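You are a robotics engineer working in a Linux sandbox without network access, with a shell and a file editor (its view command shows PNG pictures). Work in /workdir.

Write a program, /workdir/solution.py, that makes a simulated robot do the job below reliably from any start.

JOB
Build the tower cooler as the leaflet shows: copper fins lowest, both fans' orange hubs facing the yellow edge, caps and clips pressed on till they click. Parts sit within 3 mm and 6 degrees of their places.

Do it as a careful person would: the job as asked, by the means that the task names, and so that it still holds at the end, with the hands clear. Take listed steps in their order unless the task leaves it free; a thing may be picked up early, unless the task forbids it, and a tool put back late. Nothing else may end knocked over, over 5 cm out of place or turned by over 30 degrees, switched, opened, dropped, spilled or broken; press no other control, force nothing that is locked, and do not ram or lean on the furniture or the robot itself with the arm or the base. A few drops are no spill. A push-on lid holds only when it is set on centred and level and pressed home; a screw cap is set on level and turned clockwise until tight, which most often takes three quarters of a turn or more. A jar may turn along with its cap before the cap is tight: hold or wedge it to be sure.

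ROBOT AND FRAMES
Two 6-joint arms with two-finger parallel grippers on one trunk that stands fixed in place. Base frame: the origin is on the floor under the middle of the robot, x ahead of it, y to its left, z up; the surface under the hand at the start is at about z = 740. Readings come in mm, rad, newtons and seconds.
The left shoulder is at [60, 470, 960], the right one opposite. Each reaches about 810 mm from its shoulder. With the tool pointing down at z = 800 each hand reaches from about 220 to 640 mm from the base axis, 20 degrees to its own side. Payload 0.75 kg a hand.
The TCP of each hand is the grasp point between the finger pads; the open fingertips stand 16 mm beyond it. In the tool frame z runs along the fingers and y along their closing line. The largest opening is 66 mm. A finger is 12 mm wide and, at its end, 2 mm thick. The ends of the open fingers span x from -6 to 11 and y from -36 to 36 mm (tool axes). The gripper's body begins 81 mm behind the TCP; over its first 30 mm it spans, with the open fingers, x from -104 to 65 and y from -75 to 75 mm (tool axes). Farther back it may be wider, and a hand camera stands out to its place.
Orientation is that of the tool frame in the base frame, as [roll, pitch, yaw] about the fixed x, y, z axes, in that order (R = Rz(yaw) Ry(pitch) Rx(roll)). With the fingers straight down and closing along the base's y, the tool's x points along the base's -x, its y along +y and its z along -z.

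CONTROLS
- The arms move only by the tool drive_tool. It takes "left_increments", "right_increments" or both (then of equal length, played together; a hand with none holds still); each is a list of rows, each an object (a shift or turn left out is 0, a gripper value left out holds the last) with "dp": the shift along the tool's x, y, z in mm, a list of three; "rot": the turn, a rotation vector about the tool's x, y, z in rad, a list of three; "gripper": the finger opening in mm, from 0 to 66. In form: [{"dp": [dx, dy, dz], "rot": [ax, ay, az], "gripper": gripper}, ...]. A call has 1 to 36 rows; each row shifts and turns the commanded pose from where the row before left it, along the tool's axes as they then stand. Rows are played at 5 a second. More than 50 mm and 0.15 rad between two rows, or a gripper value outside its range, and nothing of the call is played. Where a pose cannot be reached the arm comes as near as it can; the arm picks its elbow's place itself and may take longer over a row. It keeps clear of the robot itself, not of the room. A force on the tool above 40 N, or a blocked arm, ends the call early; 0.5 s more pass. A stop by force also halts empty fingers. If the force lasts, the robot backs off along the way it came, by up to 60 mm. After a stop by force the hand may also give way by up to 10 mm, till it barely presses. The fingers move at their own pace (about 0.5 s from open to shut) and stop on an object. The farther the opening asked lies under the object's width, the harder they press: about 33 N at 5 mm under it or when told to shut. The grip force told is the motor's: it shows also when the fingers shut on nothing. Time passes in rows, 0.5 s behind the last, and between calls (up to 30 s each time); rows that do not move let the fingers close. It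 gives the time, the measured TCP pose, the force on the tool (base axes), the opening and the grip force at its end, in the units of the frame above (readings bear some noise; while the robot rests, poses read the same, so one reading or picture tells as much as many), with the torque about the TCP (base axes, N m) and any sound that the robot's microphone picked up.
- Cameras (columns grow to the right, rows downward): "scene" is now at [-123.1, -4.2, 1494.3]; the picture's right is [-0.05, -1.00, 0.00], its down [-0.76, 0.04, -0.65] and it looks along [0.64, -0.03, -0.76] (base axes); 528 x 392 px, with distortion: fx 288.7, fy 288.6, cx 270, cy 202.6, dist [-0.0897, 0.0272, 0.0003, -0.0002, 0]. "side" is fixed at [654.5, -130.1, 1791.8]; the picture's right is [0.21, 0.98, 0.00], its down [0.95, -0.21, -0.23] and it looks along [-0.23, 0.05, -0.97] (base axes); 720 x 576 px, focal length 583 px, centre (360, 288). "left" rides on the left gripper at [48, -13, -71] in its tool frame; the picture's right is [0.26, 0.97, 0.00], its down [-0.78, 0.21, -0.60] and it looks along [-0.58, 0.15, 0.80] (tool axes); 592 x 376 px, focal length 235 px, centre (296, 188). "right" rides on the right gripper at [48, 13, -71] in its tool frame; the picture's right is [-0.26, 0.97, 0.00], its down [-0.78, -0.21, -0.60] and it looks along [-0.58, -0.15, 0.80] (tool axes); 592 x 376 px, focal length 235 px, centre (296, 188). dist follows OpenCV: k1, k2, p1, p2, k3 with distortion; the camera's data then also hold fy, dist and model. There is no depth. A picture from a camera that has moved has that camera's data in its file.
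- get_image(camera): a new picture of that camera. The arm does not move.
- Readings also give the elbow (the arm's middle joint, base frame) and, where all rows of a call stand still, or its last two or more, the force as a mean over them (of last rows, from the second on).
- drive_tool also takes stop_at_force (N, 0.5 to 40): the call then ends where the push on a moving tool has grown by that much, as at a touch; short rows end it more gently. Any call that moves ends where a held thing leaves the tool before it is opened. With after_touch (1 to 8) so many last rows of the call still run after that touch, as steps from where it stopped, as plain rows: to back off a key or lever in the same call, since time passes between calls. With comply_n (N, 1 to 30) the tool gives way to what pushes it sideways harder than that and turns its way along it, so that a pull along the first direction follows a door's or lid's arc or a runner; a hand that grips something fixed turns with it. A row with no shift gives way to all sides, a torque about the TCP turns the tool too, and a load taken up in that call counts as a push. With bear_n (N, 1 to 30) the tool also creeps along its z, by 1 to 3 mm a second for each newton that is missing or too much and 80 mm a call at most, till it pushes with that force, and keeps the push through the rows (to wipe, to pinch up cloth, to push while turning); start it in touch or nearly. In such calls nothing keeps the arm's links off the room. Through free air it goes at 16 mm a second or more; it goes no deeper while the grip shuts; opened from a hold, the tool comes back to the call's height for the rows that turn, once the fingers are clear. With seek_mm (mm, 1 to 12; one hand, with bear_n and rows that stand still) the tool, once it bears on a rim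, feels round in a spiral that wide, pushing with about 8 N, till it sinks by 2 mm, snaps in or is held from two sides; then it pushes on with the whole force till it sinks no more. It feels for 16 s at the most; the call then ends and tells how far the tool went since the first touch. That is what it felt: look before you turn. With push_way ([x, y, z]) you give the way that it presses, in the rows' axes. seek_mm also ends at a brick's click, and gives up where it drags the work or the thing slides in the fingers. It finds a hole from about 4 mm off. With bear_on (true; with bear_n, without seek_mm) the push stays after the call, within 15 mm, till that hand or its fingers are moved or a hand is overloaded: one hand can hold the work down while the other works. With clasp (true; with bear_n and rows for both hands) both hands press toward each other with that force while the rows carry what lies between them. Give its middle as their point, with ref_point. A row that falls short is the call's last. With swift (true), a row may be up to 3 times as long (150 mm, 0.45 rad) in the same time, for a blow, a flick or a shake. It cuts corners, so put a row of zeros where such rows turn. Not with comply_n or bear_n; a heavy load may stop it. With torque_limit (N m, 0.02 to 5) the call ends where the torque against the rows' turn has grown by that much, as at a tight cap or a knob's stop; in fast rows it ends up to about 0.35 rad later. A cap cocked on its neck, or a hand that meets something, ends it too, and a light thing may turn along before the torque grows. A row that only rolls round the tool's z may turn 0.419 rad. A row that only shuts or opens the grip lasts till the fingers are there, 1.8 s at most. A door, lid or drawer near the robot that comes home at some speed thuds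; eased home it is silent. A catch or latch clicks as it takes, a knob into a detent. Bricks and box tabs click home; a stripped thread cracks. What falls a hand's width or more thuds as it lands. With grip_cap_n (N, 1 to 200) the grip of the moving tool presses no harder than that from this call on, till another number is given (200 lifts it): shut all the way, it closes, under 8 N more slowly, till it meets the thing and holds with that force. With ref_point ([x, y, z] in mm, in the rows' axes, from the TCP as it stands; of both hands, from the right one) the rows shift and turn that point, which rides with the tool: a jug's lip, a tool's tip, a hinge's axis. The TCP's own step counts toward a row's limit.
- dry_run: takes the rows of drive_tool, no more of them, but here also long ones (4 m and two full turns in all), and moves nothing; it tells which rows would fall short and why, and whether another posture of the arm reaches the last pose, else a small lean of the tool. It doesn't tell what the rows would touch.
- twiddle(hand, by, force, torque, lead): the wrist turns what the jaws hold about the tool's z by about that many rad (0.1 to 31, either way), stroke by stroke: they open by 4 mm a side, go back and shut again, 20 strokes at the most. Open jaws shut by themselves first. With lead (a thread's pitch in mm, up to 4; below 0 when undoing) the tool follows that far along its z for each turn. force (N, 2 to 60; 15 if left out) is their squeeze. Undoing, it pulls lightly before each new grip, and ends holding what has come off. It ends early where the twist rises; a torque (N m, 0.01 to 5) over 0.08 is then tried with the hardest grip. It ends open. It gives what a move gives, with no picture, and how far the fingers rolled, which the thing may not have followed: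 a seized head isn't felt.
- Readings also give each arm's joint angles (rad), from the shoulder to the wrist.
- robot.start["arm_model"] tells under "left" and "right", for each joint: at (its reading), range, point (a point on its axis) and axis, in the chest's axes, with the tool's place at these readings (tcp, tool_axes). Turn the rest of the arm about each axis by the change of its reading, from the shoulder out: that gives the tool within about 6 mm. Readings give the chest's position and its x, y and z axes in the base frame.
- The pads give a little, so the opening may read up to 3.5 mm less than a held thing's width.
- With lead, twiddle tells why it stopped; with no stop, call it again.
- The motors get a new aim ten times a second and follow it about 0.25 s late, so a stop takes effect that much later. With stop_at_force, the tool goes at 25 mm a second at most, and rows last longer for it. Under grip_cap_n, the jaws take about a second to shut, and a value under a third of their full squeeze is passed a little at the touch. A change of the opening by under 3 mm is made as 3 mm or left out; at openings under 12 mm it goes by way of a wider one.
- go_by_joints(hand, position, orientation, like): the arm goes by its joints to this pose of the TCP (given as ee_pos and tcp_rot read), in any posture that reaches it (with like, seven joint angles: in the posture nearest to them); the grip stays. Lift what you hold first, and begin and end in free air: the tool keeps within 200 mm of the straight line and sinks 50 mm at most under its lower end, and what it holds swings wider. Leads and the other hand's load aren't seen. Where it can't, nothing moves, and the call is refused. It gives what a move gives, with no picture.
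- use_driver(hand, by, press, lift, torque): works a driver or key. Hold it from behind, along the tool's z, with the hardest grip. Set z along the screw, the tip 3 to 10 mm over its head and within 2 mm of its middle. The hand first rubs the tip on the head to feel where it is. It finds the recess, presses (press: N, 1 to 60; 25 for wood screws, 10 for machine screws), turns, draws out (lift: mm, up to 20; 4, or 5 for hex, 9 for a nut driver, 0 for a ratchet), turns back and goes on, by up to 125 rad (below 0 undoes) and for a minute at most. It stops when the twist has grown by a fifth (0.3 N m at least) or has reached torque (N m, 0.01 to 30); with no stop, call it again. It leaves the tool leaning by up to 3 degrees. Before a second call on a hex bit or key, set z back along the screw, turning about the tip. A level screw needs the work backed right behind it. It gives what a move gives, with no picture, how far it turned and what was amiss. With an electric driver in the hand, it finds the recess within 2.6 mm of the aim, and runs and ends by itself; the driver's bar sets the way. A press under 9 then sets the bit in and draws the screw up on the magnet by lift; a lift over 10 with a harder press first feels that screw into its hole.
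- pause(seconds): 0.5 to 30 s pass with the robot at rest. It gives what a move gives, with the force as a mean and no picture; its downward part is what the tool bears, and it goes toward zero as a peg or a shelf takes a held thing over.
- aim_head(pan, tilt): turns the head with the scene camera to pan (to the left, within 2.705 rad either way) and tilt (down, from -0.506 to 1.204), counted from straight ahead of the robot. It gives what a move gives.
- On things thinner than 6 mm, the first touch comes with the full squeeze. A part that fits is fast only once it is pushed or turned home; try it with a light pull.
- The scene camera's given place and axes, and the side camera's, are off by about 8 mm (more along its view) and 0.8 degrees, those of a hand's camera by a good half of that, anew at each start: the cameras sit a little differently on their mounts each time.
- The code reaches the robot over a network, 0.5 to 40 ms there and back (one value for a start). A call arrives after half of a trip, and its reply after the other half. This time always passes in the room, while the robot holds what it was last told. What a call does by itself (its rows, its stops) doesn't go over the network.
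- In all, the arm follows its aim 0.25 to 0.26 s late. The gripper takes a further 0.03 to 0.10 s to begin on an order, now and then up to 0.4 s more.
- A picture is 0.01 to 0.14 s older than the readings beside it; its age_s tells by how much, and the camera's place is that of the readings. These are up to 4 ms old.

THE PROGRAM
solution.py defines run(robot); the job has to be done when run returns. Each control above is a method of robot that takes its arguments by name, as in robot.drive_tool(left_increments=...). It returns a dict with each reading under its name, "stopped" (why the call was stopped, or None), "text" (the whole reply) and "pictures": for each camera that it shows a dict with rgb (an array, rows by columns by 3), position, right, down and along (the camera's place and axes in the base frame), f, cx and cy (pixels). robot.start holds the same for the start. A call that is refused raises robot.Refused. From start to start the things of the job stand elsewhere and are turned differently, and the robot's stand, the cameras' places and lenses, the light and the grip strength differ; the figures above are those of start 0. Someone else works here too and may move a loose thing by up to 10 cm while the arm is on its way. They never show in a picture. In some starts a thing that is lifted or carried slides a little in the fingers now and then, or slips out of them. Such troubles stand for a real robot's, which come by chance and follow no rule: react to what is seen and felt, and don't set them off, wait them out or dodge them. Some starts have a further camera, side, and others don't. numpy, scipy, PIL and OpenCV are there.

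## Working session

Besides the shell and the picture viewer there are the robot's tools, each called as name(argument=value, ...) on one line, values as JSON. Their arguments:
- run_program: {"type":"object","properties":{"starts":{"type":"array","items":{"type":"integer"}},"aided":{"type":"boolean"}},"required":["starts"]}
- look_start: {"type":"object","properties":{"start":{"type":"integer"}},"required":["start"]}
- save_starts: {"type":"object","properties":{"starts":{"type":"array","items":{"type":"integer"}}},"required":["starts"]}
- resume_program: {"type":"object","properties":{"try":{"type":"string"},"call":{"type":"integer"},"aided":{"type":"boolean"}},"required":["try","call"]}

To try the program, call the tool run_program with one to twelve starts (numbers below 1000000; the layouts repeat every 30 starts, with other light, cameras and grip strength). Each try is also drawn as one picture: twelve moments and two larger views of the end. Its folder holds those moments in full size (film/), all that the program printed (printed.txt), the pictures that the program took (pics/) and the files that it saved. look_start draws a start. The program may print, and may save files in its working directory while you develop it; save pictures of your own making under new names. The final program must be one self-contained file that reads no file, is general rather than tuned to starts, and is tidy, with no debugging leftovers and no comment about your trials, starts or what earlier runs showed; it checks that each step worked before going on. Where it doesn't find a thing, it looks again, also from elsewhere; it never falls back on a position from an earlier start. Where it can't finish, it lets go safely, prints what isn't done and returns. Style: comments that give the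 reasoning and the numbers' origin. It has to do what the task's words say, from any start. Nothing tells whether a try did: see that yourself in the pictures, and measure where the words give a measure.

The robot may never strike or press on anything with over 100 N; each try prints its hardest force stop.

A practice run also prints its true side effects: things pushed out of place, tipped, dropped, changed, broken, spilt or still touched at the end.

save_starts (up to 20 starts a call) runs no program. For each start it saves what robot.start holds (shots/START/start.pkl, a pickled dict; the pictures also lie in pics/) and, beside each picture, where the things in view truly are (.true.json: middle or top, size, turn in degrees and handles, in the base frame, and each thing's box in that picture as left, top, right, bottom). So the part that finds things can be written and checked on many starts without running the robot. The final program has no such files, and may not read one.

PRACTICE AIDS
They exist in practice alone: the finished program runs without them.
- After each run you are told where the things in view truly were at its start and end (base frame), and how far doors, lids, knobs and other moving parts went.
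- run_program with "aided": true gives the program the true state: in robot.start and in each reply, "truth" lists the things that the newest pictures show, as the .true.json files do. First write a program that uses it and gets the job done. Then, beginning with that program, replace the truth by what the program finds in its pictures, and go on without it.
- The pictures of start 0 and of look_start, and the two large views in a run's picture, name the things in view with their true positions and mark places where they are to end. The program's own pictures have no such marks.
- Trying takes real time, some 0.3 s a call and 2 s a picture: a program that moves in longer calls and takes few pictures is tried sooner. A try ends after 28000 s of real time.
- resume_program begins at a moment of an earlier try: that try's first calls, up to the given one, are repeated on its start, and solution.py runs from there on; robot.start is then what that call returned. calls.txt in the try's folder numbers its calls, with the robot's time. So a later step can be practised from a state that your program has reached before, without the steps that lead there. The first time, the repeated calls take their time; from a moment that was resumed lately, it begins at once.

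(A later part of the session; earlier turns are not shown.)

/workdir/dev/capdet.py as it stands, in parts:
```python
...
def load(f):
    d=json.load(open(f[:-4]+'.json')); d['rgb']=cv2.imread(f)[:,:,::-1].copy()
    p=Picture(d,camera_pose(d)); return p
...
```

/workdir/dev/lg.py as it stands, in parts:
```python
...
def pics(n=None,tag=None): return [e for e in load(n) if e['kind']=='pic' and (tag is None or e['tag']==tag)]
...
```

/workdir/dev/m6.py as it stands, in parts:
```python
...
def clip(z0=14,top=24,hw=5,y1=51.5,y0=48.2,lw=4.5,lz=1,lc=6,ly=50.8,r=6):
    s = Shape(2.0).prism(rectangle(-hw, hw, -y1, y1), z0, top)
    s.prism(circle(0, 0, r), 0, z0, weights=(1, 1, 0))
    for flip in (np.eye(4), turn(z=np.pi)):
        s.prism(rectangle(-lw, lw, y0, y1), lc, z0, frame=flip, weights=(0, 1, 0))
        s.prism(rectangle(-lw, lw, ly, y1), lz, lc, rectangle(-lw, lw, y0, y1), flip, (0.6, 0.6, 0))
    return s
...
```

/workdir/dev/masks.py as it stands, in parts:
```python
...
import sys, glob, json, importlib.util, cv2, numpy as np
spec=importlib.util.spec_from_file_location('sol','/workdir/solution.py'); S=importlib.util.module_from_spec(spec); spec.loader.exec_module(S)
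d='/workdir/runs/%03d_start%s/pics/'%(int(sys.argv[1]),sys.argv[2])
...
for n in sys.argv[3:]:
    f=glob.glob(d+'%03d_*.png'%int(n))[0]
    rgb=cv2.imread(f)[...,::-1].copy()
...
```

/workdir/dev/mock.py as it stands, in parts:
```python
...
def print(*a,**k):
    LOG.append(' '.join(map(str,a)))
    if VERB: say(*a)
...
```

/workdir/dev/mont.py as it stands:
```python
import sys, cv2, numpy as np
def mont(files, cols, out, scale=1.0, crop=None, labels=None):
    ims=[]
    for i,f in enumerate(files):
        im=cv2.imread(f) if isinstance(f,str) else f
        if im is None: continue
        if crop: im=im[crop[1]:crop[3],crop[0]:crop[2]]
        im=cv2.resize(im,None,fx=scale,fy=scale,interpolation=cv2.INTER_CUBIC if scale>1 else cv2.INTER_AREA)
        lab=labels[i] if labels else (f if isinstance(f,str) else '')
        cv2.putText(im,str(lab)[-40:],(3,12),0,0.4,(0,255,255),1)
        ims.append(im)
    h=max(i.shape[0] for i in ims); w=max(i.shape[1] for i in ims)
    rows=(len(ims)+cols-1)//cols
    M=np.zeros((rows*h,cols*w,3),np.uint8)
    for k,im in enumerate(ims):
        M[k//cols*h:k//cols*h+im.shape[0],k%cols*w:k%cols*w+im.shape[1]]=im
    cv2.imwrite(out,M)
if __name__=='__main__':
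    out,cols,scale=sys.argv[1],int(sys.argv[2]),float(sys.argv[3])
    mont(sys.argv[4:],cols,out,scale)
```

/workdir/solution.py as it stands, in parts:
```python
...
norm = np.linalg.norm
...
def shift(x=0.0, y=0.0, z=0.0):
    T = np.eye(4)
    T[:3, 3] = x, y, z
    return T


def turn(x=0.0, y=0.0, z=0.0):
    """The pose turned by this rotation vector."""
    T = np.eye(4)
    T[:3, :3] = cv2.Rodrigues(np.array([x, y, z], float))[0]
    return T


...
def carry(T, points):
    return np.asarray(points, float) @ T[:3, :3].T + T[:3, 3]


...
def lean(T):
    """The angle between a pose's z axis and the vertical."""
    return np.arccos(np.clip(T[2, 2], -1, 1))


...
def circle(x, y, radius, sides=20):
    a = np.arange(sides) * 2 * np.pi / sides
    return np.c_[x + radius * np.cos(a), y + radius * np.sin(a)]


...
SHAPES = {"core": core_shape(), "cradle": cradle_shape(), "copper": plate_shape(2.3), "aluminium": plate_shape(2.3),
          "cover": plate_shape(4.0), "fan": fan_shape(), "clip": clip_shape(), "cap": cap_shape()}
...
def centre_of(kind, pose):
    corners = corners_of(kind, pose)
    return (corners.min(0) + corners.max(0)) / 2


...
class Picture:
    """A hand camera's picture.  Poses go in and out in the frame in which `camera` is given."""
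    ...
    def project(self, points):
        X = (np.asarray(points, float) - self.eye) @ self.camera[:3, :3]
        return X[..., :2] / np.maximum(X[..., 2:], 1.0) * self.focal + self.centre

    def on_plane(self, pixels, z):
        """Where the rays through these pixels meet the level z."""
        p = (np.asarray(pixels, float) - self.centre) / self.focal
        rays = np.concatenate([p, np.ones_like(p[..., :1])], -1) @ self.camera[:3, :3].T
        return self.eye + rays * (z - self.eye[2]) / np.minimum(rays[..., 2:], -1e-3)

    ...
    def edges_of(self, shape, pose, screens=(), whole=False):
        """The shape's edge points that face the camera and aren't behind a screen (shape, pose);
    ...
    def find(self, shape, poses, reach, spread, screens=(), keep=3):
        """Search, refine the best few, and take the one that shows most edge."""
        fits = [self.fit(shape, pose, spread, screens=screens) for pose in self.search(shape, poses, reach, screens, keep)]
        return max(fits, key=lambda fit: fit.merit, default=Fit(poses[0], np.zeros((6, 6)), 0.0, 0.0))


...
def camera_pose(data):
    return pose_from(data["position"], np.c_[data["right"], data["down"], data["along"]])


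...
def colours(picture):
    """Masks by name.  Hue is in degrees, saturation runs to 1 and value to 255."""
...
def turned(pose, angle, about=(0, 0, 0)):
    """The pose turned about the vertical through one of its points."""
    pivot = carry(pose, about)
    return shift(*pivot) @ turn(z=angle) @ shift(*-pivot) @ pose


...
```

View /workdir/v/pics.png

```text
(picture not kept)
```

```bash
cd /workdir && cat src/j_skills.py
```

```text
# ======================================================================================
# Handling: taking a part, setting it down, and getting it into a hand that can put it on.
# ======================================================================================
class Handler(Planner):
    def regard_load(self, arm):
        """Measure how the part sits in the fingers.  They centre it and square it up along their closing
        line, but it may have slid between them or swung about that line; that is believed only on good evidence."""
        kind, picture, tool = arm.load.kind, self.look(arm), arm.pose
        back = inv(arm.taken)

        def fitted(start, expected, spread, reaches):
            return picture.fit(SHAPES[kind], tool @ start, prior_in(back[:3, :3], spread, carry(back, TIP)), reaches, expected=tool @ expected)

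        # A clip's ends are hidden or out of the picture, so where it was taken counts for more.
        fit = fitted(arm.grasp, arm.taken, (0.5, 0.4, 0.7, 0.01, 0.007, 0.02) if kind == "clip" else (1.5, 0.4, 0.7, 0.01, 0.015, 0.02), (4, 2.5, 1.5))
        print("   load", kind, round(fit.share, 2), round(fit.seen), offset(arm.grasp, inv(tool) @ fit.pose) * (1, 1, 1, 57, 57, 57))
        least = fit.share + 0.1
        for x, z, swing in lattice((0, -5, 5), (0, 4, -4), (0, -7, 7, -15, 15, -26, 26)):
            if least > 0.97:
                break
            start = shift(*TIP + (x, 0, z)) @ turn(y=swing * DEG) @ shift(*-TIP) @ inv(back)
            other = fitted(start, start, (3, 0.4, 1.5, 0.01, 0.06, 0.02), (7, 4, 2.5, 1.5))
            merit = other.share - (abs(x) + abs(z)) / 200 - abs(swing) / 400
            if merit > least and other.seen > 0.6 * fit.seen:
                fit, least, arm.taken = other, merit, inv(tool) @ other.pose
                print("   LOAD", kind, round(fit.share, 2), round(fit.seen), offset(arm.grasp, inv(tool) @ fit.pose) * (1, 1, 1, 57, 57, 57))
        if fit.share < 0.4:
            raise Trouble("the %s sits oddly in the fingers" % kind)
        arm.grasp, arm.picture = inv(tool) @ fit.pose, picture
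        return picture

    def reach_for(self, arm, part, grip, above=20):
        """Look, come nearer and look again, go down and shut the fingers.  Returns the part's pose in the tool frame."""
        planned, place = part.pose, middle(part)
        part.failed.append(grip.tool)
        self.other(arm).park()
        # A leaning hand that is drawn back along its fingers stays low, and may come over other things.
        posts = [arm.drawn_in(shift(z=above - 20) @ part.pose @ grip.tool @ shift(back * 15 / 70, 0, -back)) for back in (30, 50, 70)]
        free = itertools.takewhile(lambda T: not self.in_the_way(T, grip.opening, part, 6), posts[1:])
        arm.travel([posts[0], *free][-1], grip=grip.opening)
        if not self.measure(self.look(arm), part, 14, (-8, 0, 8)):
            raise self.lose(part)
        if part.kind == "cap":      # from this far, its place is sure but not how it lies
            part.pose = shift(*middle(part) - place) @ planned
        arm.move(arm.drawn_in(shift(z=above) @ part.pose @ grip.tool))
        if not self.measure(self.look(arm), part, 5):
            raise self.lose(part)
        if part.kind == "cap" and part.pose[:3, 2] @ planned[:3, 2] < 0.97:
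            raise Trouble("the cap lies otherwise than it seemed")
        T = part.pose @ grip.tool
        for height in (above - 8, 4):
            arm.move(arm.drawn_in(shift(z=height) @ T), pace=10)
        arm.move(T, pace=10, free=False)
        if (arm.pose - T)[2, 3] > 1.5:
            arm.move(shift(z=-1) @ T, pace=10, free=False)
        if (arm.pose - T)[2, 3] > 3.5:
            raise self.missed(part, "met something beside")
        miss = offset(T, arm.pose)
        arm.set_grip(0)
        print("   pick", part.kind, arm.side, "pitch %.0f skew %.0f" % (grip.pitch / DEG, grip.skew / DEG), "miss", miss[:3], "width", arm.opening, grip.hold.width, arm.reply[arm.side + "_grasp_force"])
        # The pads give, so the opening reads up to 3.5 mm less than the width; more, and a part has jammed askew.
        if not max(grip.hold.width - 4, 0.8) < arm.opening < grip.hold.width + (0.6 if grip.skew else 2):
            if part.kind == "cap" and arm.opening < 1:      # it stands lower than it seemed
                part.pose = shift(z=TABLE + 6 - middle(part)[2]) @ part.pose
            twisted = grip.skew and part.flat and arm.opening > grip.hold.width and self.twist(arm, part, grip)
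            arm.set_grip(grip.opening)
            raise Trouble("the %s had to be turned" % part.kind) if twisted else self.missed(part, "missed")
        part.failed.pop()
        return shift(-miss[0], 0, -miss[2]) @ grip.held

    def twist(self, arm, part, grip):
        """Turn a part that has jammed askew as far as the fingers were to turn it, so that the next
        grip can be square; whether there was room for that."""
        frame = part.pose @ grip.hold.frame
        spin = frame @ turn(z=grip.skew) @ inv(frame)
        room = arm.reaches(spin @ arm.pose) and self.in_the_way(spin @ arm.pose, grip.opening, part) == []
        if room:
            arm.move(spin @ arm.pose, pace=8, free=False)
            arm.relax()
            part.lay(spin @ part.pose, True, part.rest)
        return room

    def missed(self, part, how):
        """Another grip is tried next.  If that fails too, the part is looked at afresh from several sides."""
        if len(part.failed) % 2 == 0:
            self.lose(part)
        return Trouble("the fingers %s the %s" % (how, part.kind))

    def pick(self, arm, part, grip):
        """Take a part.  If grips keep failing on it, it may be hemmed in, wedged or leaning, and gets a push first."""
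        way = len(part.failed) % 4 == 3 and (self.push_clear(part) or not part.flat and self.best_shove(part))
        if way and not way.blockers:
            self.shove(way)
            raise Trouble("the %s had to be pushed free" % part.kind)
        arm.take(part, grip, self.reach_for(arm, part, grip))
        self.take_away(part)
        arm.move(arm.drawn_in(shift(z=25) @ arm.pose), pace=8)
        self.regard_load(arm)

    def let_go(self, arm, spare):
        arm.load = None
        arm.set_grip(min(WIDEST, arm.hold.width + spare))

    def put(self, arm, goal):
        """Set the load down on the mat and see that it lies there."""
        part = arm.load
        self.other(arm).park()
        arm.travel(shift(z=22) @ goal @ inv(arm.grasp))
        with contextlib.suppress(Trouble):      # however it sits, it has to be set down
            self.regard_load(arm)
        T = goal @ inv(arm.grasp)
        arm.move(shift(z=6) @ T, pace=10)
        arm.move(shift(z=-2) @ T, pace=5, free=False)
        miss = (arm.pose @ arm.grasp - goal)[:3, 3]
        print("   put miss", miss)
        if miss[2] > 4:
            self.mat &= ~footprint(part.kind, goal, 12)
            raise Trouble("something lies where the %s was to go" % part.kind)
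        part.lay(shift(*miss[:2]) @ goal, True, on_mat(part.kind, tilt_of(goal)))
        if part.kind == "cap":
            part.pose = cap_at((*middle(part)[:2], TABLE + 6), tilt_of(goal), heading(goal, 1) - np.pi / 2)
        arm.relax()
        self.loose.append(part)
        self.let_go(arm, 12)
        arm.move(shift(z=22) @ T, pace=12)
        if not self.measure(self.look(arm), part, 8, (-6, 0, 6)):
            raise self.lose(part)

    def clear(self, way, reserved=NOWHERE, depth=0):
        """Set aside one of the things that hinder this way; whether there was any."""
        hindrances = self.lying_on(way.part) + way.blockers
        if hindrances:
            self.set_aside(hindrances[0], reserved | footprint(way.part.kind, way.part.pose, 30), depth + 1)
        return bool(hindrances)

    def move_part(self, part, find_way, reserved=NOWHERE, depth=0):
        """Move a part the way that find_way() gives, which is asked anew after each clearing; whether there was one."""
        for _ in range(5 if depth < 4 else 0):
            way = find_way()
            if way is None:
                break
            if not self.clear(way, reserved, depth):
                self.pick(way.arm, part, way.grip)
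                self.put(way.arm, way.goal)
                return True
        return False

    def set_aside(self, part, reserved, depth=0):
        """Move a part to a free place outside the reserved cells.  If it is hemmed in, it is pushed clear; if not even that, it is worked round."""
        rest = on_mat(part.kind, tilt_of(part.pose))
        if any(self.move_part(part, lambda: self.plan(part, self.handy_spots(part, rest, reserved, arm), 25), reserved, depth) for arm in self.arms[::-1]):
            return
        way = self.push_clear(part) or self.best_shove(part)
        if way is None:
            self.stuck.add(part)
        else:
            self.shove(way)
        raise Trouble("the %s cannot be lifted out of the way" % part.kind)

    def relay(self, part, finals):
        """Set a part down where one of these (cost, arm, grip) can take it."""
        finals = sorted((final for final in finals if final[0] < np.inf), key=lambda final: final[0])
        if not finals:
            raise Failure("the %s's place on the tower is out of reach" % part.kind)
        few = [final for arm in self.arms for final in [f for f in finals if f[1] is arm][:60]]
        if not (self.move_part(part, lambda: self.plan_relay(part, few)) or self.nudge(part)):
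            if self.set_right(part):
                raise Trouble("the %s had to be pushed free" % part.kind)
            self.dead_ends.append(middle(part))
            self.lose(part)
            raise Trouble("the %s seems to lie where it cannot be taken" % part.kind)

    def push_along(self, way):
        """Push a part with the shut fingertips."""
        arm, (start, end) = way.arm, way.grip
        print("   push along", way.part.kind, offset(way.part.pose, way.goal) * (1, 1, 1, 57, 57, 57))
        self.other(arm).park()
        arm.travel(shift(z=25) @ start, grip=0)
        for height in (12, 5, 1):
            arm.move(shift(z=height) @ start, pace=10)
        self.lose(way.part)     # in case the push ends early
        arm.move(shift(z=1) @ end, pace=6, free=False, stop_at_force=20)      # less than would shift the tower
        arm.move(arm.drawn_in(shift(z=25) @ end), pace=10)
        self.lost.remove(way.part)
        way.part.pose = way.goal
        self.loose.append(way.part)

    def shove(self, way):
        """A push after which the part, and whatever it or the fingers may have brushed, has to be found again."""
        corners, (start, end) = corners_of(way.part.kind, way.part.pose), way.grip
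        swept = hull(*cells(np.vstack([corners, corners + (end - start)[:3, 3]])))
        way.part.failed.append(start)
        self.push_along(way)
        for part in {way.part, *way.blockers, *(p for p in self.loose if (swept & footprint(p.kind, p.pose)).any())}:
            self.lose(part)

    def nudge(self, part):
        """Push a part that lies against a prop, or at the edge of reach, to where it can be gripped; whether there was a way."""
        hemmed_in = self.leeway[cells(corners_of(part.kind, part.pose))].min() < 8
        way = hemmed_in and self.push_clear(part) or self.push_into_reach(part)
        if way is not None and not self.clear(way):
            self.push_along(way)
            if not self.measure(self.view(way.arm, middle(part), 230) or self.look(way.arm), part, 25, range(-30, 31, 6)):
                raise self.lose(part)
        return way is not None

    def roll_up(self, way):
        """A fan that lies flat, or a cradle that lies upside down, is too wide for the fingers.  So one of them
        bears on its top, which lets the other press on its side, and they roll it over its far edge.  Neither
        slides if the two forces are about equal."""
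        arm, part, (edge, hands) = way.arm, way.part, way.grip
        print("   roll up", arm.side, edge[:3, 3], heading(edge) / DEG, hands[0][:3, 2], round(way.cost))
        edge = inv(part.pose) @ edge
        self.other(arm).park()
        arm.travel(arm.drawn_in(shift(z=50) @ part.pose @ edge @ hands[0]), grip=WIDEST)
        self.measure(self.look(arm), part, 10, (-4, 0, 4))
        edge = part.pose @ edge
        part.failed.append(edge @ hands[0])
        for aside, height in ((3, 20), (3, 6), (-2, 2), (0, -3)):
            arm.move(edge @ shift(0, aside, height) @ hands[0], pace=10 if height > 5 else 4, free=height > 5)
        try:
            arm.move(arm.pose, press=13)
            arm.set_grip(58, grip_cap_n=13)
            print("   rolled", arm.opening, arm.reply[arm.side + "_force"], arm.reply[arm.side + "_grasp_force"])
            for stage in (hands[1:2], hands[2:len(ROLL)]):
                arm.move(*(edge @ T for T in stage), press=13)
                print("   rolled", arm.opening, arm.reply[arm.side + "_force"], arm.reply[arm.side + "_grasp_force"], (arm.pose - edge @ stage[-1])[:3, 3])
                if arm.opening < 59:
                    raise Trouble("the fingers slid off the %s" % part.kind)
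            arm.move(*(edge @ T for T in hands[len(ROLL):]), pace=6, press=7)
            print("   tipped", (arm.pose - edge @ hands[-1])[:3, 3])
        finally:
            self.lose(part)
            arm.relax()
            arm.set_grip(WIDEST, grip_cap_n=200)
        arm.move(shift(z=8) @ arm.pose, arm.drawn_in(shift(z=8) @ arm.pose @ shift(z=-50)), pace=10)

    def set_right(self, part):
        """One step toward making a part that fell awkwardly lie so that it can be gripped; whether there was one."""
        flat = part.kind in ("fan", "cradle") and np.ptp(corners_of(part.kind, part.pose)[:, 2]) < 40 and middle(part)[2] < TABLE + 35
        roll = flat and self.best_roll(part, part.pose, self.room([part]))
        way = roll or (flat and self.push_to_roll(part))
        around = [p for p in self.loose if p is not part and not p.awkward and norm(middle(p) - middle(part)) < 150]
        if flat and not way and around:     # make room, beginning with the tallest and nearest
            self.set_aside(min(around, key=lambda p: norm(middle(p) - middle(part) - 100 * UP)), footprint(part.kind, part.pose, 110))
            return True
        way = way or self.best_shove(part)
        if way is not None and not self.clear(way):
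            if roll:
                self.roll_up(way)
            else:
                self.shove(way)
        return way is not None

    def turn_cap(self, cap):
        """Give a cap a quarter turn toward upright: take it with the hand leaning one way, and set it
        down with the hand leaning the other way.  It rocks the last 10 degrees by itself."""
        rest = shift(z=1) @ on_mat("cap", tilt_of(cap.pose) - 80)
        hemmed_in = not cap.flat and -4 < self.leeway[cells(middle(cap))] < 16      # too near a prop for leaning fingers
        if hemmed_in or not self.move_part(cap, lambda: self.plan(cap, self.handy_spots(cap, rest), 25, STEEP)):
            self.relay(cap, [(cost, self.arms[1], grip) for cost, grip in grips(cap, STEEP[:1], False) if not grip.hold.cost])

    def fetch(self, kind, goals, rise):
        """Take a part of this kind in a grip with which it can go to one of the goals: (arm, goal)."""
        for _ in range(10):
            parts = [part for part in self.loose if part.kind == kind and not part.awkward]
            if not parts:
                raise Failure("no %s can be found that lies fit for a grip" % kind)
            # What has fallen onto the tower is in the way of all else, so it is taken first.
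            fallen = [part for part in self.loose if footprint("core", self.core.pose)[cells(middle(part))] and part not in self.stuck]
            if fallen and fallen[0] not in parts:
                self.set_aside(fallen[0], NOWHERE)
                continue
            parts = fallen[:1] or sorted(parts, key=lambda part: norm(part.pose[:3, 3] - self.core.pose[:3, 3]))
            upright = [part for part in parts if tilt_of(part.pose) == 0]
            ways = [way for way in (self.plan(part, goals, rise, GENTLE, True) for part in upright) if way]
            if ways:
                way = min(ways, key=lambda way: way.cost + 80 * len(self.lying_on(way.part)))
                if not self.clear(way):
                    self.pick(way.arm, way.part, way.grip)
                    return way.arm, way.goal
            elif upright:
                self.relay(upright[0], [(cost + self.best_goal(arm, grip.held, grip.hold.width, goals, rise, upright[0])[0], arm, grip)
                                        for cost, grip in grips(upright[0], GENTLE, True) if not grip.skew for arm in self.arms])
            elif kind == "cap":
                self.turn_cap(parts[0])
            else:
                taken = self.fetch_lying_clip(parts, goals, rise)
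                if taken:
                    return taken
        raise Trouble("no way to take the %s" % kind)

    # ---- turning a clip upright between the two hands
    def fetch_lying_clip(self, clips, goals, rise):
        """Returns (arm, goal), or None after a step that only prepares the way."""
        def last_leg(taker):
            options = [(abs(pitch) + self.best_goal(taker, grip.held, OVER_BAR.width, goals, rise, clips[0])[0], grip)
                       for pitch in GENTLE for grip in (Grip(OVER_BAR, flip, pitch * DEG) for flip in (0, np.pi))]
            return sorted((option for option in options if option[0] < np.inf), key=lambda option: option[0])[:3]

        onward = {giver: last_leg(self.other(giver)) for giver in self.arms}
        givers = [giver for giver in self.arms if onward[giver]]
        ways = [Way(cost + onward[giver][0][0] + 80 * len(self.lying_on(clip)), clip, giver, grip, None, blockers)
                for giver in givers for clip in clips for cost, grip, blockers in self.picks(giver, clip, GENTLE, True)]
        for way in sorted(ways, key=lambda way: way.cost)[:8]:
            _, pose, grip = self.meeting(way.arm, way.grip.held, onward[way.arm])
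            if pose is not None:
                if self.clear(way):
                    return None
                self.pick(way.arm, way.part, way.grip)
                self.hand_over(way.arm, pose, grip)
                taker = self.other(way.arm)
                return taker, self.best_goal(taker, grip.held, OVER_BAR.width, goals, rise)[1]
        return self.relay(clips[0], [(cost + onward[giver][0][0], giver, grip) for giver in givers
                                     for cost, grip in grips(clips[0], GENTLE, True) if not grip.skew and grip.hold.cost < 6])

    def meeting(self, giver, held, options):
        """Where the other hand can take the clip over with one of these (cost, grip): (cost, the clip's pose, grip)."""
        taker, best = self.other(giver), (np.inf, None, None)
        giving = carry(inv(held), hand_points(22))
        for cost, grip in options:
            if cKDTree(giving).query(carry(grip.tool, hand_points(grip.opening)))[0].min() < 9:
                continue
            # The giver's fingers should not stand between the taker's camera and the socket.
            cost += 10 * (carry(grip.held @ inv(held), TIP)[0] > 0)
            for yaw, roll, _ in lattice(np.arange(0, 360, 20), (35, 45, 55), 0):
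                axes = turn(z=yaw * DEG) @ turn(y=roll * DEG)
                # Each hand keeps to its own side.
                if (axes @ (inv(held) - grip.tool))[1, 2] * np.sign(giver.shoulder[1]) < -1.1:
                    for place in lattice((330, 380, 430), (-80, 0, 80), TABLE + 210):
                        pose = shift(*place) @ axes
                        T, U = pose @ inv(held), pose @ grip.tool
                        if giver.reaches(T, 25) and taker.reaches(U, 25):
                            total = cost + posture_cost(giver, T) + posture_cost(taker, U) + abs(roll - 45) / 5 + abs(place[1]) / 40
                            best = min(best, (total, pose, grip), key=lambda item: item[0])
        return best

    def hand_over(self, giver, pose, grip):
        """One hand holds the clip out, turned by half a right angle, and the other takes it from
        the side that is to be its top."""
        taker, clip = self.other(giver), giver.load
        print("   meeting", giver.side, pose[:3, 3], heading(pose) / DEG, lean(pose) / DEG)
        giver.travel(pose @ inv(giver.grasp))
        self.regard_load(giver)
        pose = giver.pose @ giver.grasp
        # From afar the taker sees both ends of the bar.  The giver's fingers keep it square about its x.
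        taker.travel(pose @ grip.tool @ shift(22, 0, -85), grip=grip.opening)
        for spread, slides in (((4, 4, 3, 0.008, 0.025, 0.06), (0, -6, 6)), ((1.5, 0.4, 0.5, 0.003, 0.01, 0.02), (0,))):
            picture = taker.look()
            fit = max((picture.fit(SHAPES["clip"], pose @ shift(y=slide), spread, (10, 6, 4, 2.5, 1.5), [(finger_shape(giver.opening), giver.pose)], pose)
                       for slide in slides), key=lambda fit: fit.share)
            print("   sees", round(fit.share, 2), round(fit.seen), offset(pose, fit.pose) * (1, 1, 1, 57, 57, 57))
            if fit.share > 0.45:
                pose = fit.pose
            taker.move(pose @ grip.tool @ shift(z=-20), pace=15)
        T = pose @ grip.tool
        for back in (12, 7, 3, 0):
            taker.move(T @ shift(z=-back), pace=8)
        miss = offset(T, taker.pose)
        taker.set_grip(0)
        print("   took", miss * (1, 1, 1, 57, 57, 57), taker.opening)
        if not -4 < taker.opening - grip.hold.width < 2:
            taker.set_grip(grip.opening)
            raise Trouble("the handover missed")
        taker.take(clip, grip, shift(-miss[0], 0, -miss[2]) @ grip.held)
        self.let_go(giver, 12)
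        giver.move(giver.pose @ shift(z=-60), pace=15)
        giver.park()
        self.regard_load(taker)
```

```bash
cd /workdir && cat src/g_world.py; grep -n -A16 "def clip" src/c_parts.py; cat runs/093_start355/pics/940_right.json | tr -d ' \n' | cut -c1-600; grep -n -A22 "def look" src/e_arm.py
```

```text
# ======================================================================================
# The bench: where the parts lie.  The same sightings teach the arms' errors, because a part
# that lies still has to appear in one place, level, from every posture of both arms.
# ======================================================================================
COUNTS = {"core": 1, "cradle": 1, "cover": 1, "copper": 2, "aluminium": 4, "fan": 2, "clip": 2, "cap": 4}
ERROR_SPREAD = np.array([0.012, 0.012, 0.012, 0.035, 0.03, 0.07, 6, 3, 4, 1, 1, 1, 0.005, 0.005, 0.005])
READING_SPREAD = np.array([0.4, 0.4, 0.4, 0.004, 0.004, 0.004])     # what these errors leave unexplained
HALF_TURN = turn(z=np.pi)


class Sighting:
    def __init__(self, picture, kind, fit, screens=()):
        self.arm, self.q, self.kind, self.share, self.merit = picture.arm, picture.q, kind, fit.share, fit.merit
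        self.seen = inv(picture.camera) @ fit.pose
        self.hub = hub_vote(picture, fit.pose, screens) if kind == "fan" else 0.0
        self.misfit = 0.0       # against the other sightings of the part: the sum of six squared deviations
        # Blur makes a part look a little larger or smaller, so its distance is less sure than the fit says.
        along = np.r_[carry(inv(fit.pose), picture.eye), 0, 0, 0] * 0.012
        self.variance = inv(fit.info + np.diag([1e-4] * 3 + [1.0] * 3)) + np.outer(along, along)

    @property
    def pose(self):
        return self.arm.pose_at(self.q) @ self.arm.mount @ self.seen

    def turn_like(self, pose):
        """All but the core look the same after half a turn, and a cap after any."""
        if self.kind == "cap":
            self.seen = self.seen @ turn(z=heading(pose) - heading(self.pose))
        elif self.kind != "core" and self.pose[:3, 0] @ pose[:3, 0] < 0:
            flip = np.array([-1, -1, 1, -1, -1, 1])
            self.seen, self.hub, self.variance = self.seen @ HALF_TURN, -self.hub, self.variance * np.outer(flip, flip)

    def linearise(self, pose):
        """The miss against this pose, and its change with each of the arm's errors."""
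        frames = [shift(*self.arm.errors[6:9]) @ T for T in self.arm.chain(self.q + self.arm.errors[:6])]
        here = frames[-1] @ step(self.arm.errors[9:]) @ self.arm.mount @ self.seen
        axes = np.array([T[:3, k] for T, k in zip(frames, JOINT_AXES)] + list(frames[-1][:3, :3].T))
        pivots = np.array([T[:3, 3] for T in frames[:6] + frames[-1:] * 3])
        turns = np.c_[np.cross(axes, here[:3, 3] - pivots), axes]
        shifts = np.c_[np.vstack([np.eye(3), axes[6:]]), np.zeros((6, 3))]
        twists = np.vstack([turns[:6], shifts, turns[6:]])
        return offset(pose, here), (twists.reshape(-1, 3) @ pose[:3, :3]).reshape(-1, 6).T


class Stay:
    """A part's time in one place, with the sightings of it there."""

    def __init__(self, kind, pose, sightings=()):
        self.kind, self.pose, self.sightings = kind, pose, list(sightings)
        self.rest = shift(z=TABLE + 3) if kind == "cap" else RESTS[kind][0]     # a pose with its height and tilt
        self.flat = kind not in ("cap", "clip")     # whether those are sure, as it lies on the mat or on its pegs
        self.failed = []                            # the hand's poses, in its frame, that did not take it

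    def lay(self, pose, flat, rest=None):
        self.pose, self.rest, self.flat, self.failed = pose, pose if rest is None else rest, flat, []

    def resting(self):
        """The pose, put back to the known height and tilt; one picture tells those too poorly."""
        pose = self.pose @ turn(*np.cross(self.rest[2, :3], self.pose[2, :3]))
        return shift(z=self.rest[2, 3] - pose[2, 3]) @ pose

    @property
    def evidence(self):
        return sum(s.share - 0.55 for s in self.sightings)

    @property
    def hub(self):
        return sum(s.hub for s in self.sightings)

    @property
    def doubtful(self):
        """It takes two or three sightings to be sure of a part, and a sight of a fan's face."""
        return self.evidence < 0.6 or (self.kind == "fan" and abs(self.hub) < 0.3 and not self.awkward)

    @property
    def sunken(self):
        """Whether it would reach deeper into the bench than a picture errs."""
        return corners_of(self.kind, self.pose)[:, 2].min() < TABLE - 7

    @property
    def awkward(self):
        """Whether it lies so that no grip suits it."""
        return self.kind != "cap" and (lean(self.pose) > 120 * DEG if self.kind == "clip" else lean(self.pose) > 40 * DEG)

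    def settle(self):
        """Round the pose off to the way that the part must be lying."""
        if self.hub < 0:
            self.pose = self.pose @ HALF_TURN
        above = self.pose[2, 3] - TABLE
        if self.kind == "cap" and above < 12.5:       # on the mat, or on something 8 mm thick
            self.pose = level(self.pose, TABLE + 8 * (above > 3.8))
        elif self.kind != "cap" and not self.flat:
            if self.kind == "fan":      # it is the same on each of its edges
                self.pose = max((self.pose @ FAN_FACE @ turn(z=k * np.pi / 2) @ inv(FAN_FACE) for k in range(4)), key=lambda pose: pose[2, 2])
            rests = [on_mat(self.kind, tilt_of(self.pose))] + [lie.rest for lie in lies_of(self.kind) if self.kind != "clip"]
            rests = [rest for rest in rests if (np.abs(self.pose[2] - rest[2]) < (0.05, 0.04, 0.12, 3.5)).all()]
            self.lay(self.pose, bool(rests), *rests[:1])
            self.pose = self.resting()

    def rest_error(self):
        """How far the pose is from lying as expected, in deviations, and the derivative."""
        up = self.pose[2, :3]
        tilt = 0.003 if self.flat or self.kind == "cap" else 0.07 if self.kind == "clip" else 0.3
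        spread = np.array([tilt, tilt, tilt, 1.0 if self.flat else 10.0])
        J = np.zeros((4, 6))
        J[:3, 3:], J[3, :3] = np.cross(np.eye(3), up), up
        return (self.pose[2] - self.rest[2]) / spread, J / spread[:, None]


def adjust(arms, stays, rounds=4):
    """Least squares over the stays' poses and the errors of both arms or none; outliers fade out."""
    size = 15 * len(arms) + 6 * len(stays)
    for _ in range(rounds):
        H, g = np.zeros((size, size)), np.zeros(size)
        for k, arm in enumerate(arms):
            own = np.arange(15 * k, 15 * k + 15)
            H[own, own] += ERROR_SPREAD ** -2
            g[own] += arm.errors / ERROR_SPREAD ** 2
        for k, stay in enumerate(stays):
            own = 15 * len(arms) + np.arange(6 * k, 6 * k + 6)
            miss, J = stay.rest_error()
            H[np.ix_(own, own)] += J.T @ J + 1e-6 * np.eye(6)
            g[own] += J.T @ miss
            for s in stay.sightings:
                s.turn_like(stay.pose)
                miss, J = s.linearise(stay.pose)
                W = inv(s.variance + J[:, 9:] * READING_SPREAD ** 2 @ J[:, 9:].T)
                s.misfit = miss @ W @ miss
                W /= 1 + s.misfit / 10
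                J, both = (np.c_[J, -np.eye(6)], np.r_[15 * arms.index(s.arm) + np.arange(15), own]) if arms else (-np.eye(6), own)
                H[np.ix_(both, both)] += J.T @ W @ J
                g[both] += J.T @ W @ miss
        change = -np.linalg.solve(H, g)
        for k, arm in enumerate(arms):
            arm.errors = arm.errors + change[15 * k:15 * k + 15]
        for stay, d in zip(stays, change[15 * len(arms):].reshape(-1, 6)):
            stay.pose = stay.pose @ step(d)


def consensus(views):
    """The stay on which most views of one part agree, however it may lie.  A view is a list of
    the sightings that one picture allows; its poorer ones count for less."""
    stays, worth = [], {s: s.merit / max(other.merit for other in view) - 0.7 for view in views for s in view}
    for seed in list(worth)[::-1]:
        axis = seed.pose[:3, 2]
        stay = Stay(seed.kind, seed.pose, [max(view, key=lambda s: s.pose[:3, 2] @ axis + worth[s]) for view in views if view])
        stay.lay(stay.pose, False)
        adjust([], [stay])
        stay.sightings = [s for s in stay.sightings if s.misfit < 50]
        adjust([], [stay])
        stays.append(stay)
    return max(stays, key=lambda stay: sum(map(worth.get, stay.sightings)) + 0.1 * stay.evidence - stay.sunken)


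def grouped(sightings, gate):
    """Sightings of one kind that agree within gate(kind) become one stay."""
    stays = []
    for s in sorted(sightings, key=lambda s: -s.share):
        pose = s.pose
        if s.kind != "clip":        # along the line of sight to the height at which it should be
            eye, height = (s.arm.pose_at(s.q) @ s.arm.mount)[:3, 3], Stay(s.kind, pose).rest[2, 3]
            pose = shift(*eye + (pose[:3, 3] - eye) * (height - eye[2]) / (pose[2, 3] - eye[2])) @ turn(z=heading(pose))
        period = 2 * np.pi if s.kind in ("core", "clip") else np.pi
        near = [(norm(stay.pose[:2, 3] - pose[:2, 3]), k) for k, stay in enumerate(stays) if stay.kind == s.kind
                and (s.kind == "cap" or abs(wrap(heading(stay.pose, 1) - heading(pose, 1), period)) < 0.35)]
        if near and min(near)[0] < gate(s.kind):
            stays[min(near)[1]].sightings.append(s)
        else:
            stays.append(Stay(s.kind, pose, [s]))
    return stays


def reconciled(arms, sightings):
    """Before the arms are known, only the parts that exist once can be matched between pictures."""
    sure = [s for s in sightings if s.kind not in ("fan", "cap", "clip")]
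    adjust(arms, grouped(sure, lambda kind: 90 if COUNTS[kind] == 1 else 0), 6)
    adjust(arms, grouped(sure, lambda kind: 25))
    stays = grouped(sightings, lambda kind: 11 if kind == "cap" else 15)
    adjust(arms, stays)
    return stays
65:def clip_shape():
66-    s = Shape(2.0).prism(rectangle(-5, 5, -51.5, 51.5), 14.7, 24)
67-    s.prism(circle(0, 0, 5.9), 0, 14.7, weights=(1, 1, 0)).mark(circle(0, 0, 3.2, 12), 0, turn(x=np.pi))
68-    for flip in (np.eye(4), turn(z=np.pi)):
69-        s.line(*carry(flip, [(-5, 51.5, 24), (5, 51.5, 24)]), flip[:3, 1], UP, weight=3)     # as with a fan
70-        s.prism(rectangle(-5, 5, 48.2, 51.5), 5.2, 14.7, frame=flip, weights=(0, 1, 0))
71-        s.prism(rectangle(-5, 5, 50.8, 51.5), 1.4, 5.2, rectangle(-5, 5, 48.2, 51.5), flip, (0.6, 0.6, 0))
72-    return s
73-
74-
75-def cap_shape():
76-    """The sides mirror whatever is around, so the flat top counts most."""
77-    s = Shape(1.2).prism(circle(0, 0, 6, 24), 0, 11, weights=(0.6, 0.6, 0))
78-    s.mark(circle(0, 0, 3.2, 12), 0, turn(x=np.pi))
79-    return s.prism(circle(0, 0, 6, 24), 11, 12.3, circle(0, 0, 5.05, 24), weights=(0.6, 0, 1))
80-
81-
{"position":[429.4,-90.6,996.3],"right":[0.0074,0.9999,0.0087],"down":[0.6901,-0.0114,0.7236],"along":[0.7237,0.0007,-0.6901],"f":234.9,"cx":296.0,"cy":188.0,"age_s":0.097}
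245:    def look(self):
246-        data = self.robot.get_image(camera=self.side)["pictures"][self.side]
247-        self.q = self.inverse(camera_pose(data) @ inv(self.told_mount))
248-        picture = Picture(data, self.pose @ self.mount)
249-        picture.blind = picture.outline(finger_shape(self.opening), self.pose, 3)
250-        picture.arm, picture.q = self, self.q
251-        return picture
252-
253-    def viewpoint(self, target, distance, yaw=None, pitch=0.0, floor=CRUISE):
254-        """A pose that shows `target` in the clear band above the fingers, as nearly as wished."""
255-        outward = np.arctan2(*(np.asarray(target[:2]) - self.shoulder[:2])[::-1])
256-        ray = self.mount[:3, :3] @ unit([0.0, -0.46, 1.0])
257-        for more in np.arange(0, 60, 5) * DEG:
258-            for share in (1.0, 0.6, 0.3, 0.0):
259-                T = pointing_down(outward + share * wrap((outward if yaw is None else yaw) - outward), pitch + more)
260-                sight = T[:3, :3] @ ray
261-                T[:3, 3] = target - distance * sight - T[:3, :3] @ self.mount[:3, 3]
262-                T[:3, 3] += sight * max(0.0, floor - self.lowest(T)) / sight[2]
263-                if self.reaches(T, 3):
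264-                    return T
265-        return None
```

```bash
cd /workdir && cat dev/rl.py | head -30; cat > dev/clip355.py <<'EOF'
import sys, glob, json, importlib.util, cv2, numpy as np
spec=importlib.util.spec_from_file_location('sol','/workdir/solution.py'); S=importlib.util.module_from_spec(spec); spec.loader.exec_module(S)
np.set_printoptions(precision=2,suppress=True,linewidth=150)
d='/workdir/runs/093_start355/pics/'
tiles=[]
for n in sys.argv[1:]:
    f=glob.glob(d+'%03d_*.png'%int(n))[0]
    j=json.load(open(f[:-3]+'json')); j['rgb']=cv2.imread(f)[...,::-1].copy()
    p=S.Picture(j,S.camera_pose(j))
    red=S.colours(p)['red'].astype(np.uint8)
    k,lab,st,mid=cv2.connectedComponentsWithStats(red)
    cands=[(np.linalg.norm(p.on_plane(mid[i],750)[:2]-(540,-105)),i) for i in range(1,k) if st[i,4]>60]
    if not cands: continue
    dist,i=min(cands)
    if dist>70: print(n,'none',p.on_plane(mid[i],750)); continue
    c=p.on_plane(mid[i],752)
    pts=p.on_plane(np.argwhere(lab==i)[:,::-1],750)[:,:2]; ax=np.linalg.svd(pts-pts.mean(0),full_matrices=False)[2][0]; yaw=np.arctan2(ax[1],ax[0])-np.pi/2
    out=[]; row=[]
    for roll in (0,90,180,270):
        P=S.shift(*c)@S.turn(z=yaw)@S.turn(y=roll*S.DEG)@S.shift(0,0,-12)
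        sp=(15,15,15,.15,.15,.15)
        fit=p.find(S.SHAPES['clip'],[S.turned(P,a*S.DEG,(0,0,12)) for a in (-6,0,6)],20,sp,(),5); fit=p.fit(S.SHAPES['clip'],fit.pose,sp)
        out.append('%3d: %.2f %3.0f m%.2f lean %3.0f z%3.0f'%(roll,fit.share,fit.seen,fit.merit,S.lean(fit.pose)/S.DEG,S.centre_of('clip',fit.pose)[2]))
        Z=4; x0,y0=np.clip(np.rint(mid[i]).astype(int)-(55,35),0,None); im=np.zeros((70,110,3),np.uint8); cr=j['rgb'][y0:y0+70,x0:x0+110,::-1]; im[:cr.shape[0],:cr.shape[1]]=cr
        im=cv2.resize(im,None,fx=Z,fy=Z,interpolation=cv2.INTER_CUBIC)
        for q in p.project(S.carry(fit.pose,p.edges_of(S.SHAPES['clip'],fit.pose)[:,:3])): cv2.circle(im,tuple(np.rint((q-(x0,y0)+.5)*Z).astype(int).tolist()),1,(0,255,255),-1)
        cv2.putText(im,'%s %d %.2f'%(n,roll,fit.share),(3,15),0,.5,(255,255,255),1); row.append(im)
    print(n,' | '.join(out)); tiles.append(np.hstack(row))
cv2.imwrite('/workdir/v/pics.png',np.vstack(tiles[-4:]))
EOF
python dev/clip355.py 897 900 902 905 907 909 911 913 915 918 920 922 925 927 929 931 934 936 938 940 942 2>&1 | cut -c1-170
```

```text
import pickle,glob,sys,cv2,numpy as np
sys.path.insert(0,'/workdir/dev')
from mont import mont
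def rdir(n,st=None):
    L=sorted(glob.glob('/workdir/runs/%03d_start%s'%(n,'*' if st is None else st))); return L[0]
def rlog(n,st=None):
    L=pickle.load(open(rdir(n,st)+'/log.pkl','rb'))
    for e in L:
        for p in e['out'].get('pictures',{}).values(): p['rgb']=cv2.imdecode(np.frombuffer(p['rgb'],np.uint8),1)
    return L
def rpics(L): return [(e['n'],e['kw']['camera'],e['out']['pictures'][e['kw']['camera']]) for e in L if e['name']=='get_image']
def bgr(p): return np.ascontiguousarray(p['rgb'][:,:,::-1])
897 none [512.52 -38.88 750.  ]
900 none [499.59 -26.14 750.  ]
902 none [492.46 -26.12 750.  ]
905 none [508.88 -35.9  750.  ]
907   0: 0.75 239 m3.85 lean  20 z747 |  90: 0.75 286 m4.08 lean  99 z752 | 180: 0.83 285 m4.52 lean 172 z752 | 270: 0.59 262 m3.12 lean  81 z752
909 none [508.53 -36.81 750.  ]
911   0: 0.68 239 m3.53 lean  12 z747 |  90: 0.58 259 m3.07 lean  81 z756 | 180: 0.78 255 m4.09 lean 173 z751 | 270: 0.73 268 m3.88 lean  98 z744
913 none [508.08 -31.08 750.  ]
915 none [505.26 -25.41 750.  ]
918 none [511.87 -40.81 750.  ]
920 none [508.67 -36.21 750.  ]
922   0: 0.82 264 m4.36 lean   8 z735 |  90: 0.74 285 m4.06 lean  99 z751 | 180: 0.79 251 m4.17 lean 173 z752 | 270: 0.58 256 m3.09 lean  80 z749
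925 none [508.66 -36.79 750.  ]
927   0: 0.75 244 m3.88 lean  28 z758 |  90: 0.57 258 m3.03 lean  81 z755 | 180: 0.76 255 m4.00 lean 173 z750 | 270: 0.72 271 m3.86 lean  98 z747
929 none [508.42 -31.5  750.  ]
931 none [506.04 -26.71 750.  ]
934 none [511.38 -39.98 750.  ]
936 none [508.  -35.2 750. ]
938   0: 0.82 266 m4.39 lean  10 z734 |  90: 0.75 285 m4.11 lean 101 z751 | 180: 0.83 285 m4.50 lean 171 z751 | 270: 0.62 287 m3.41 lean  81 z741
940 none [508.52 -35.49 750.  ]
942   0: 0.62 239 m3.21 lean  16 z750 |  90: 0.59 259 m3.11 lean  80 z756 | 180: 0.76 255 m3.99 lean 174 z752 | 270: 0.74 263 m3.93 lean  98 z745
```

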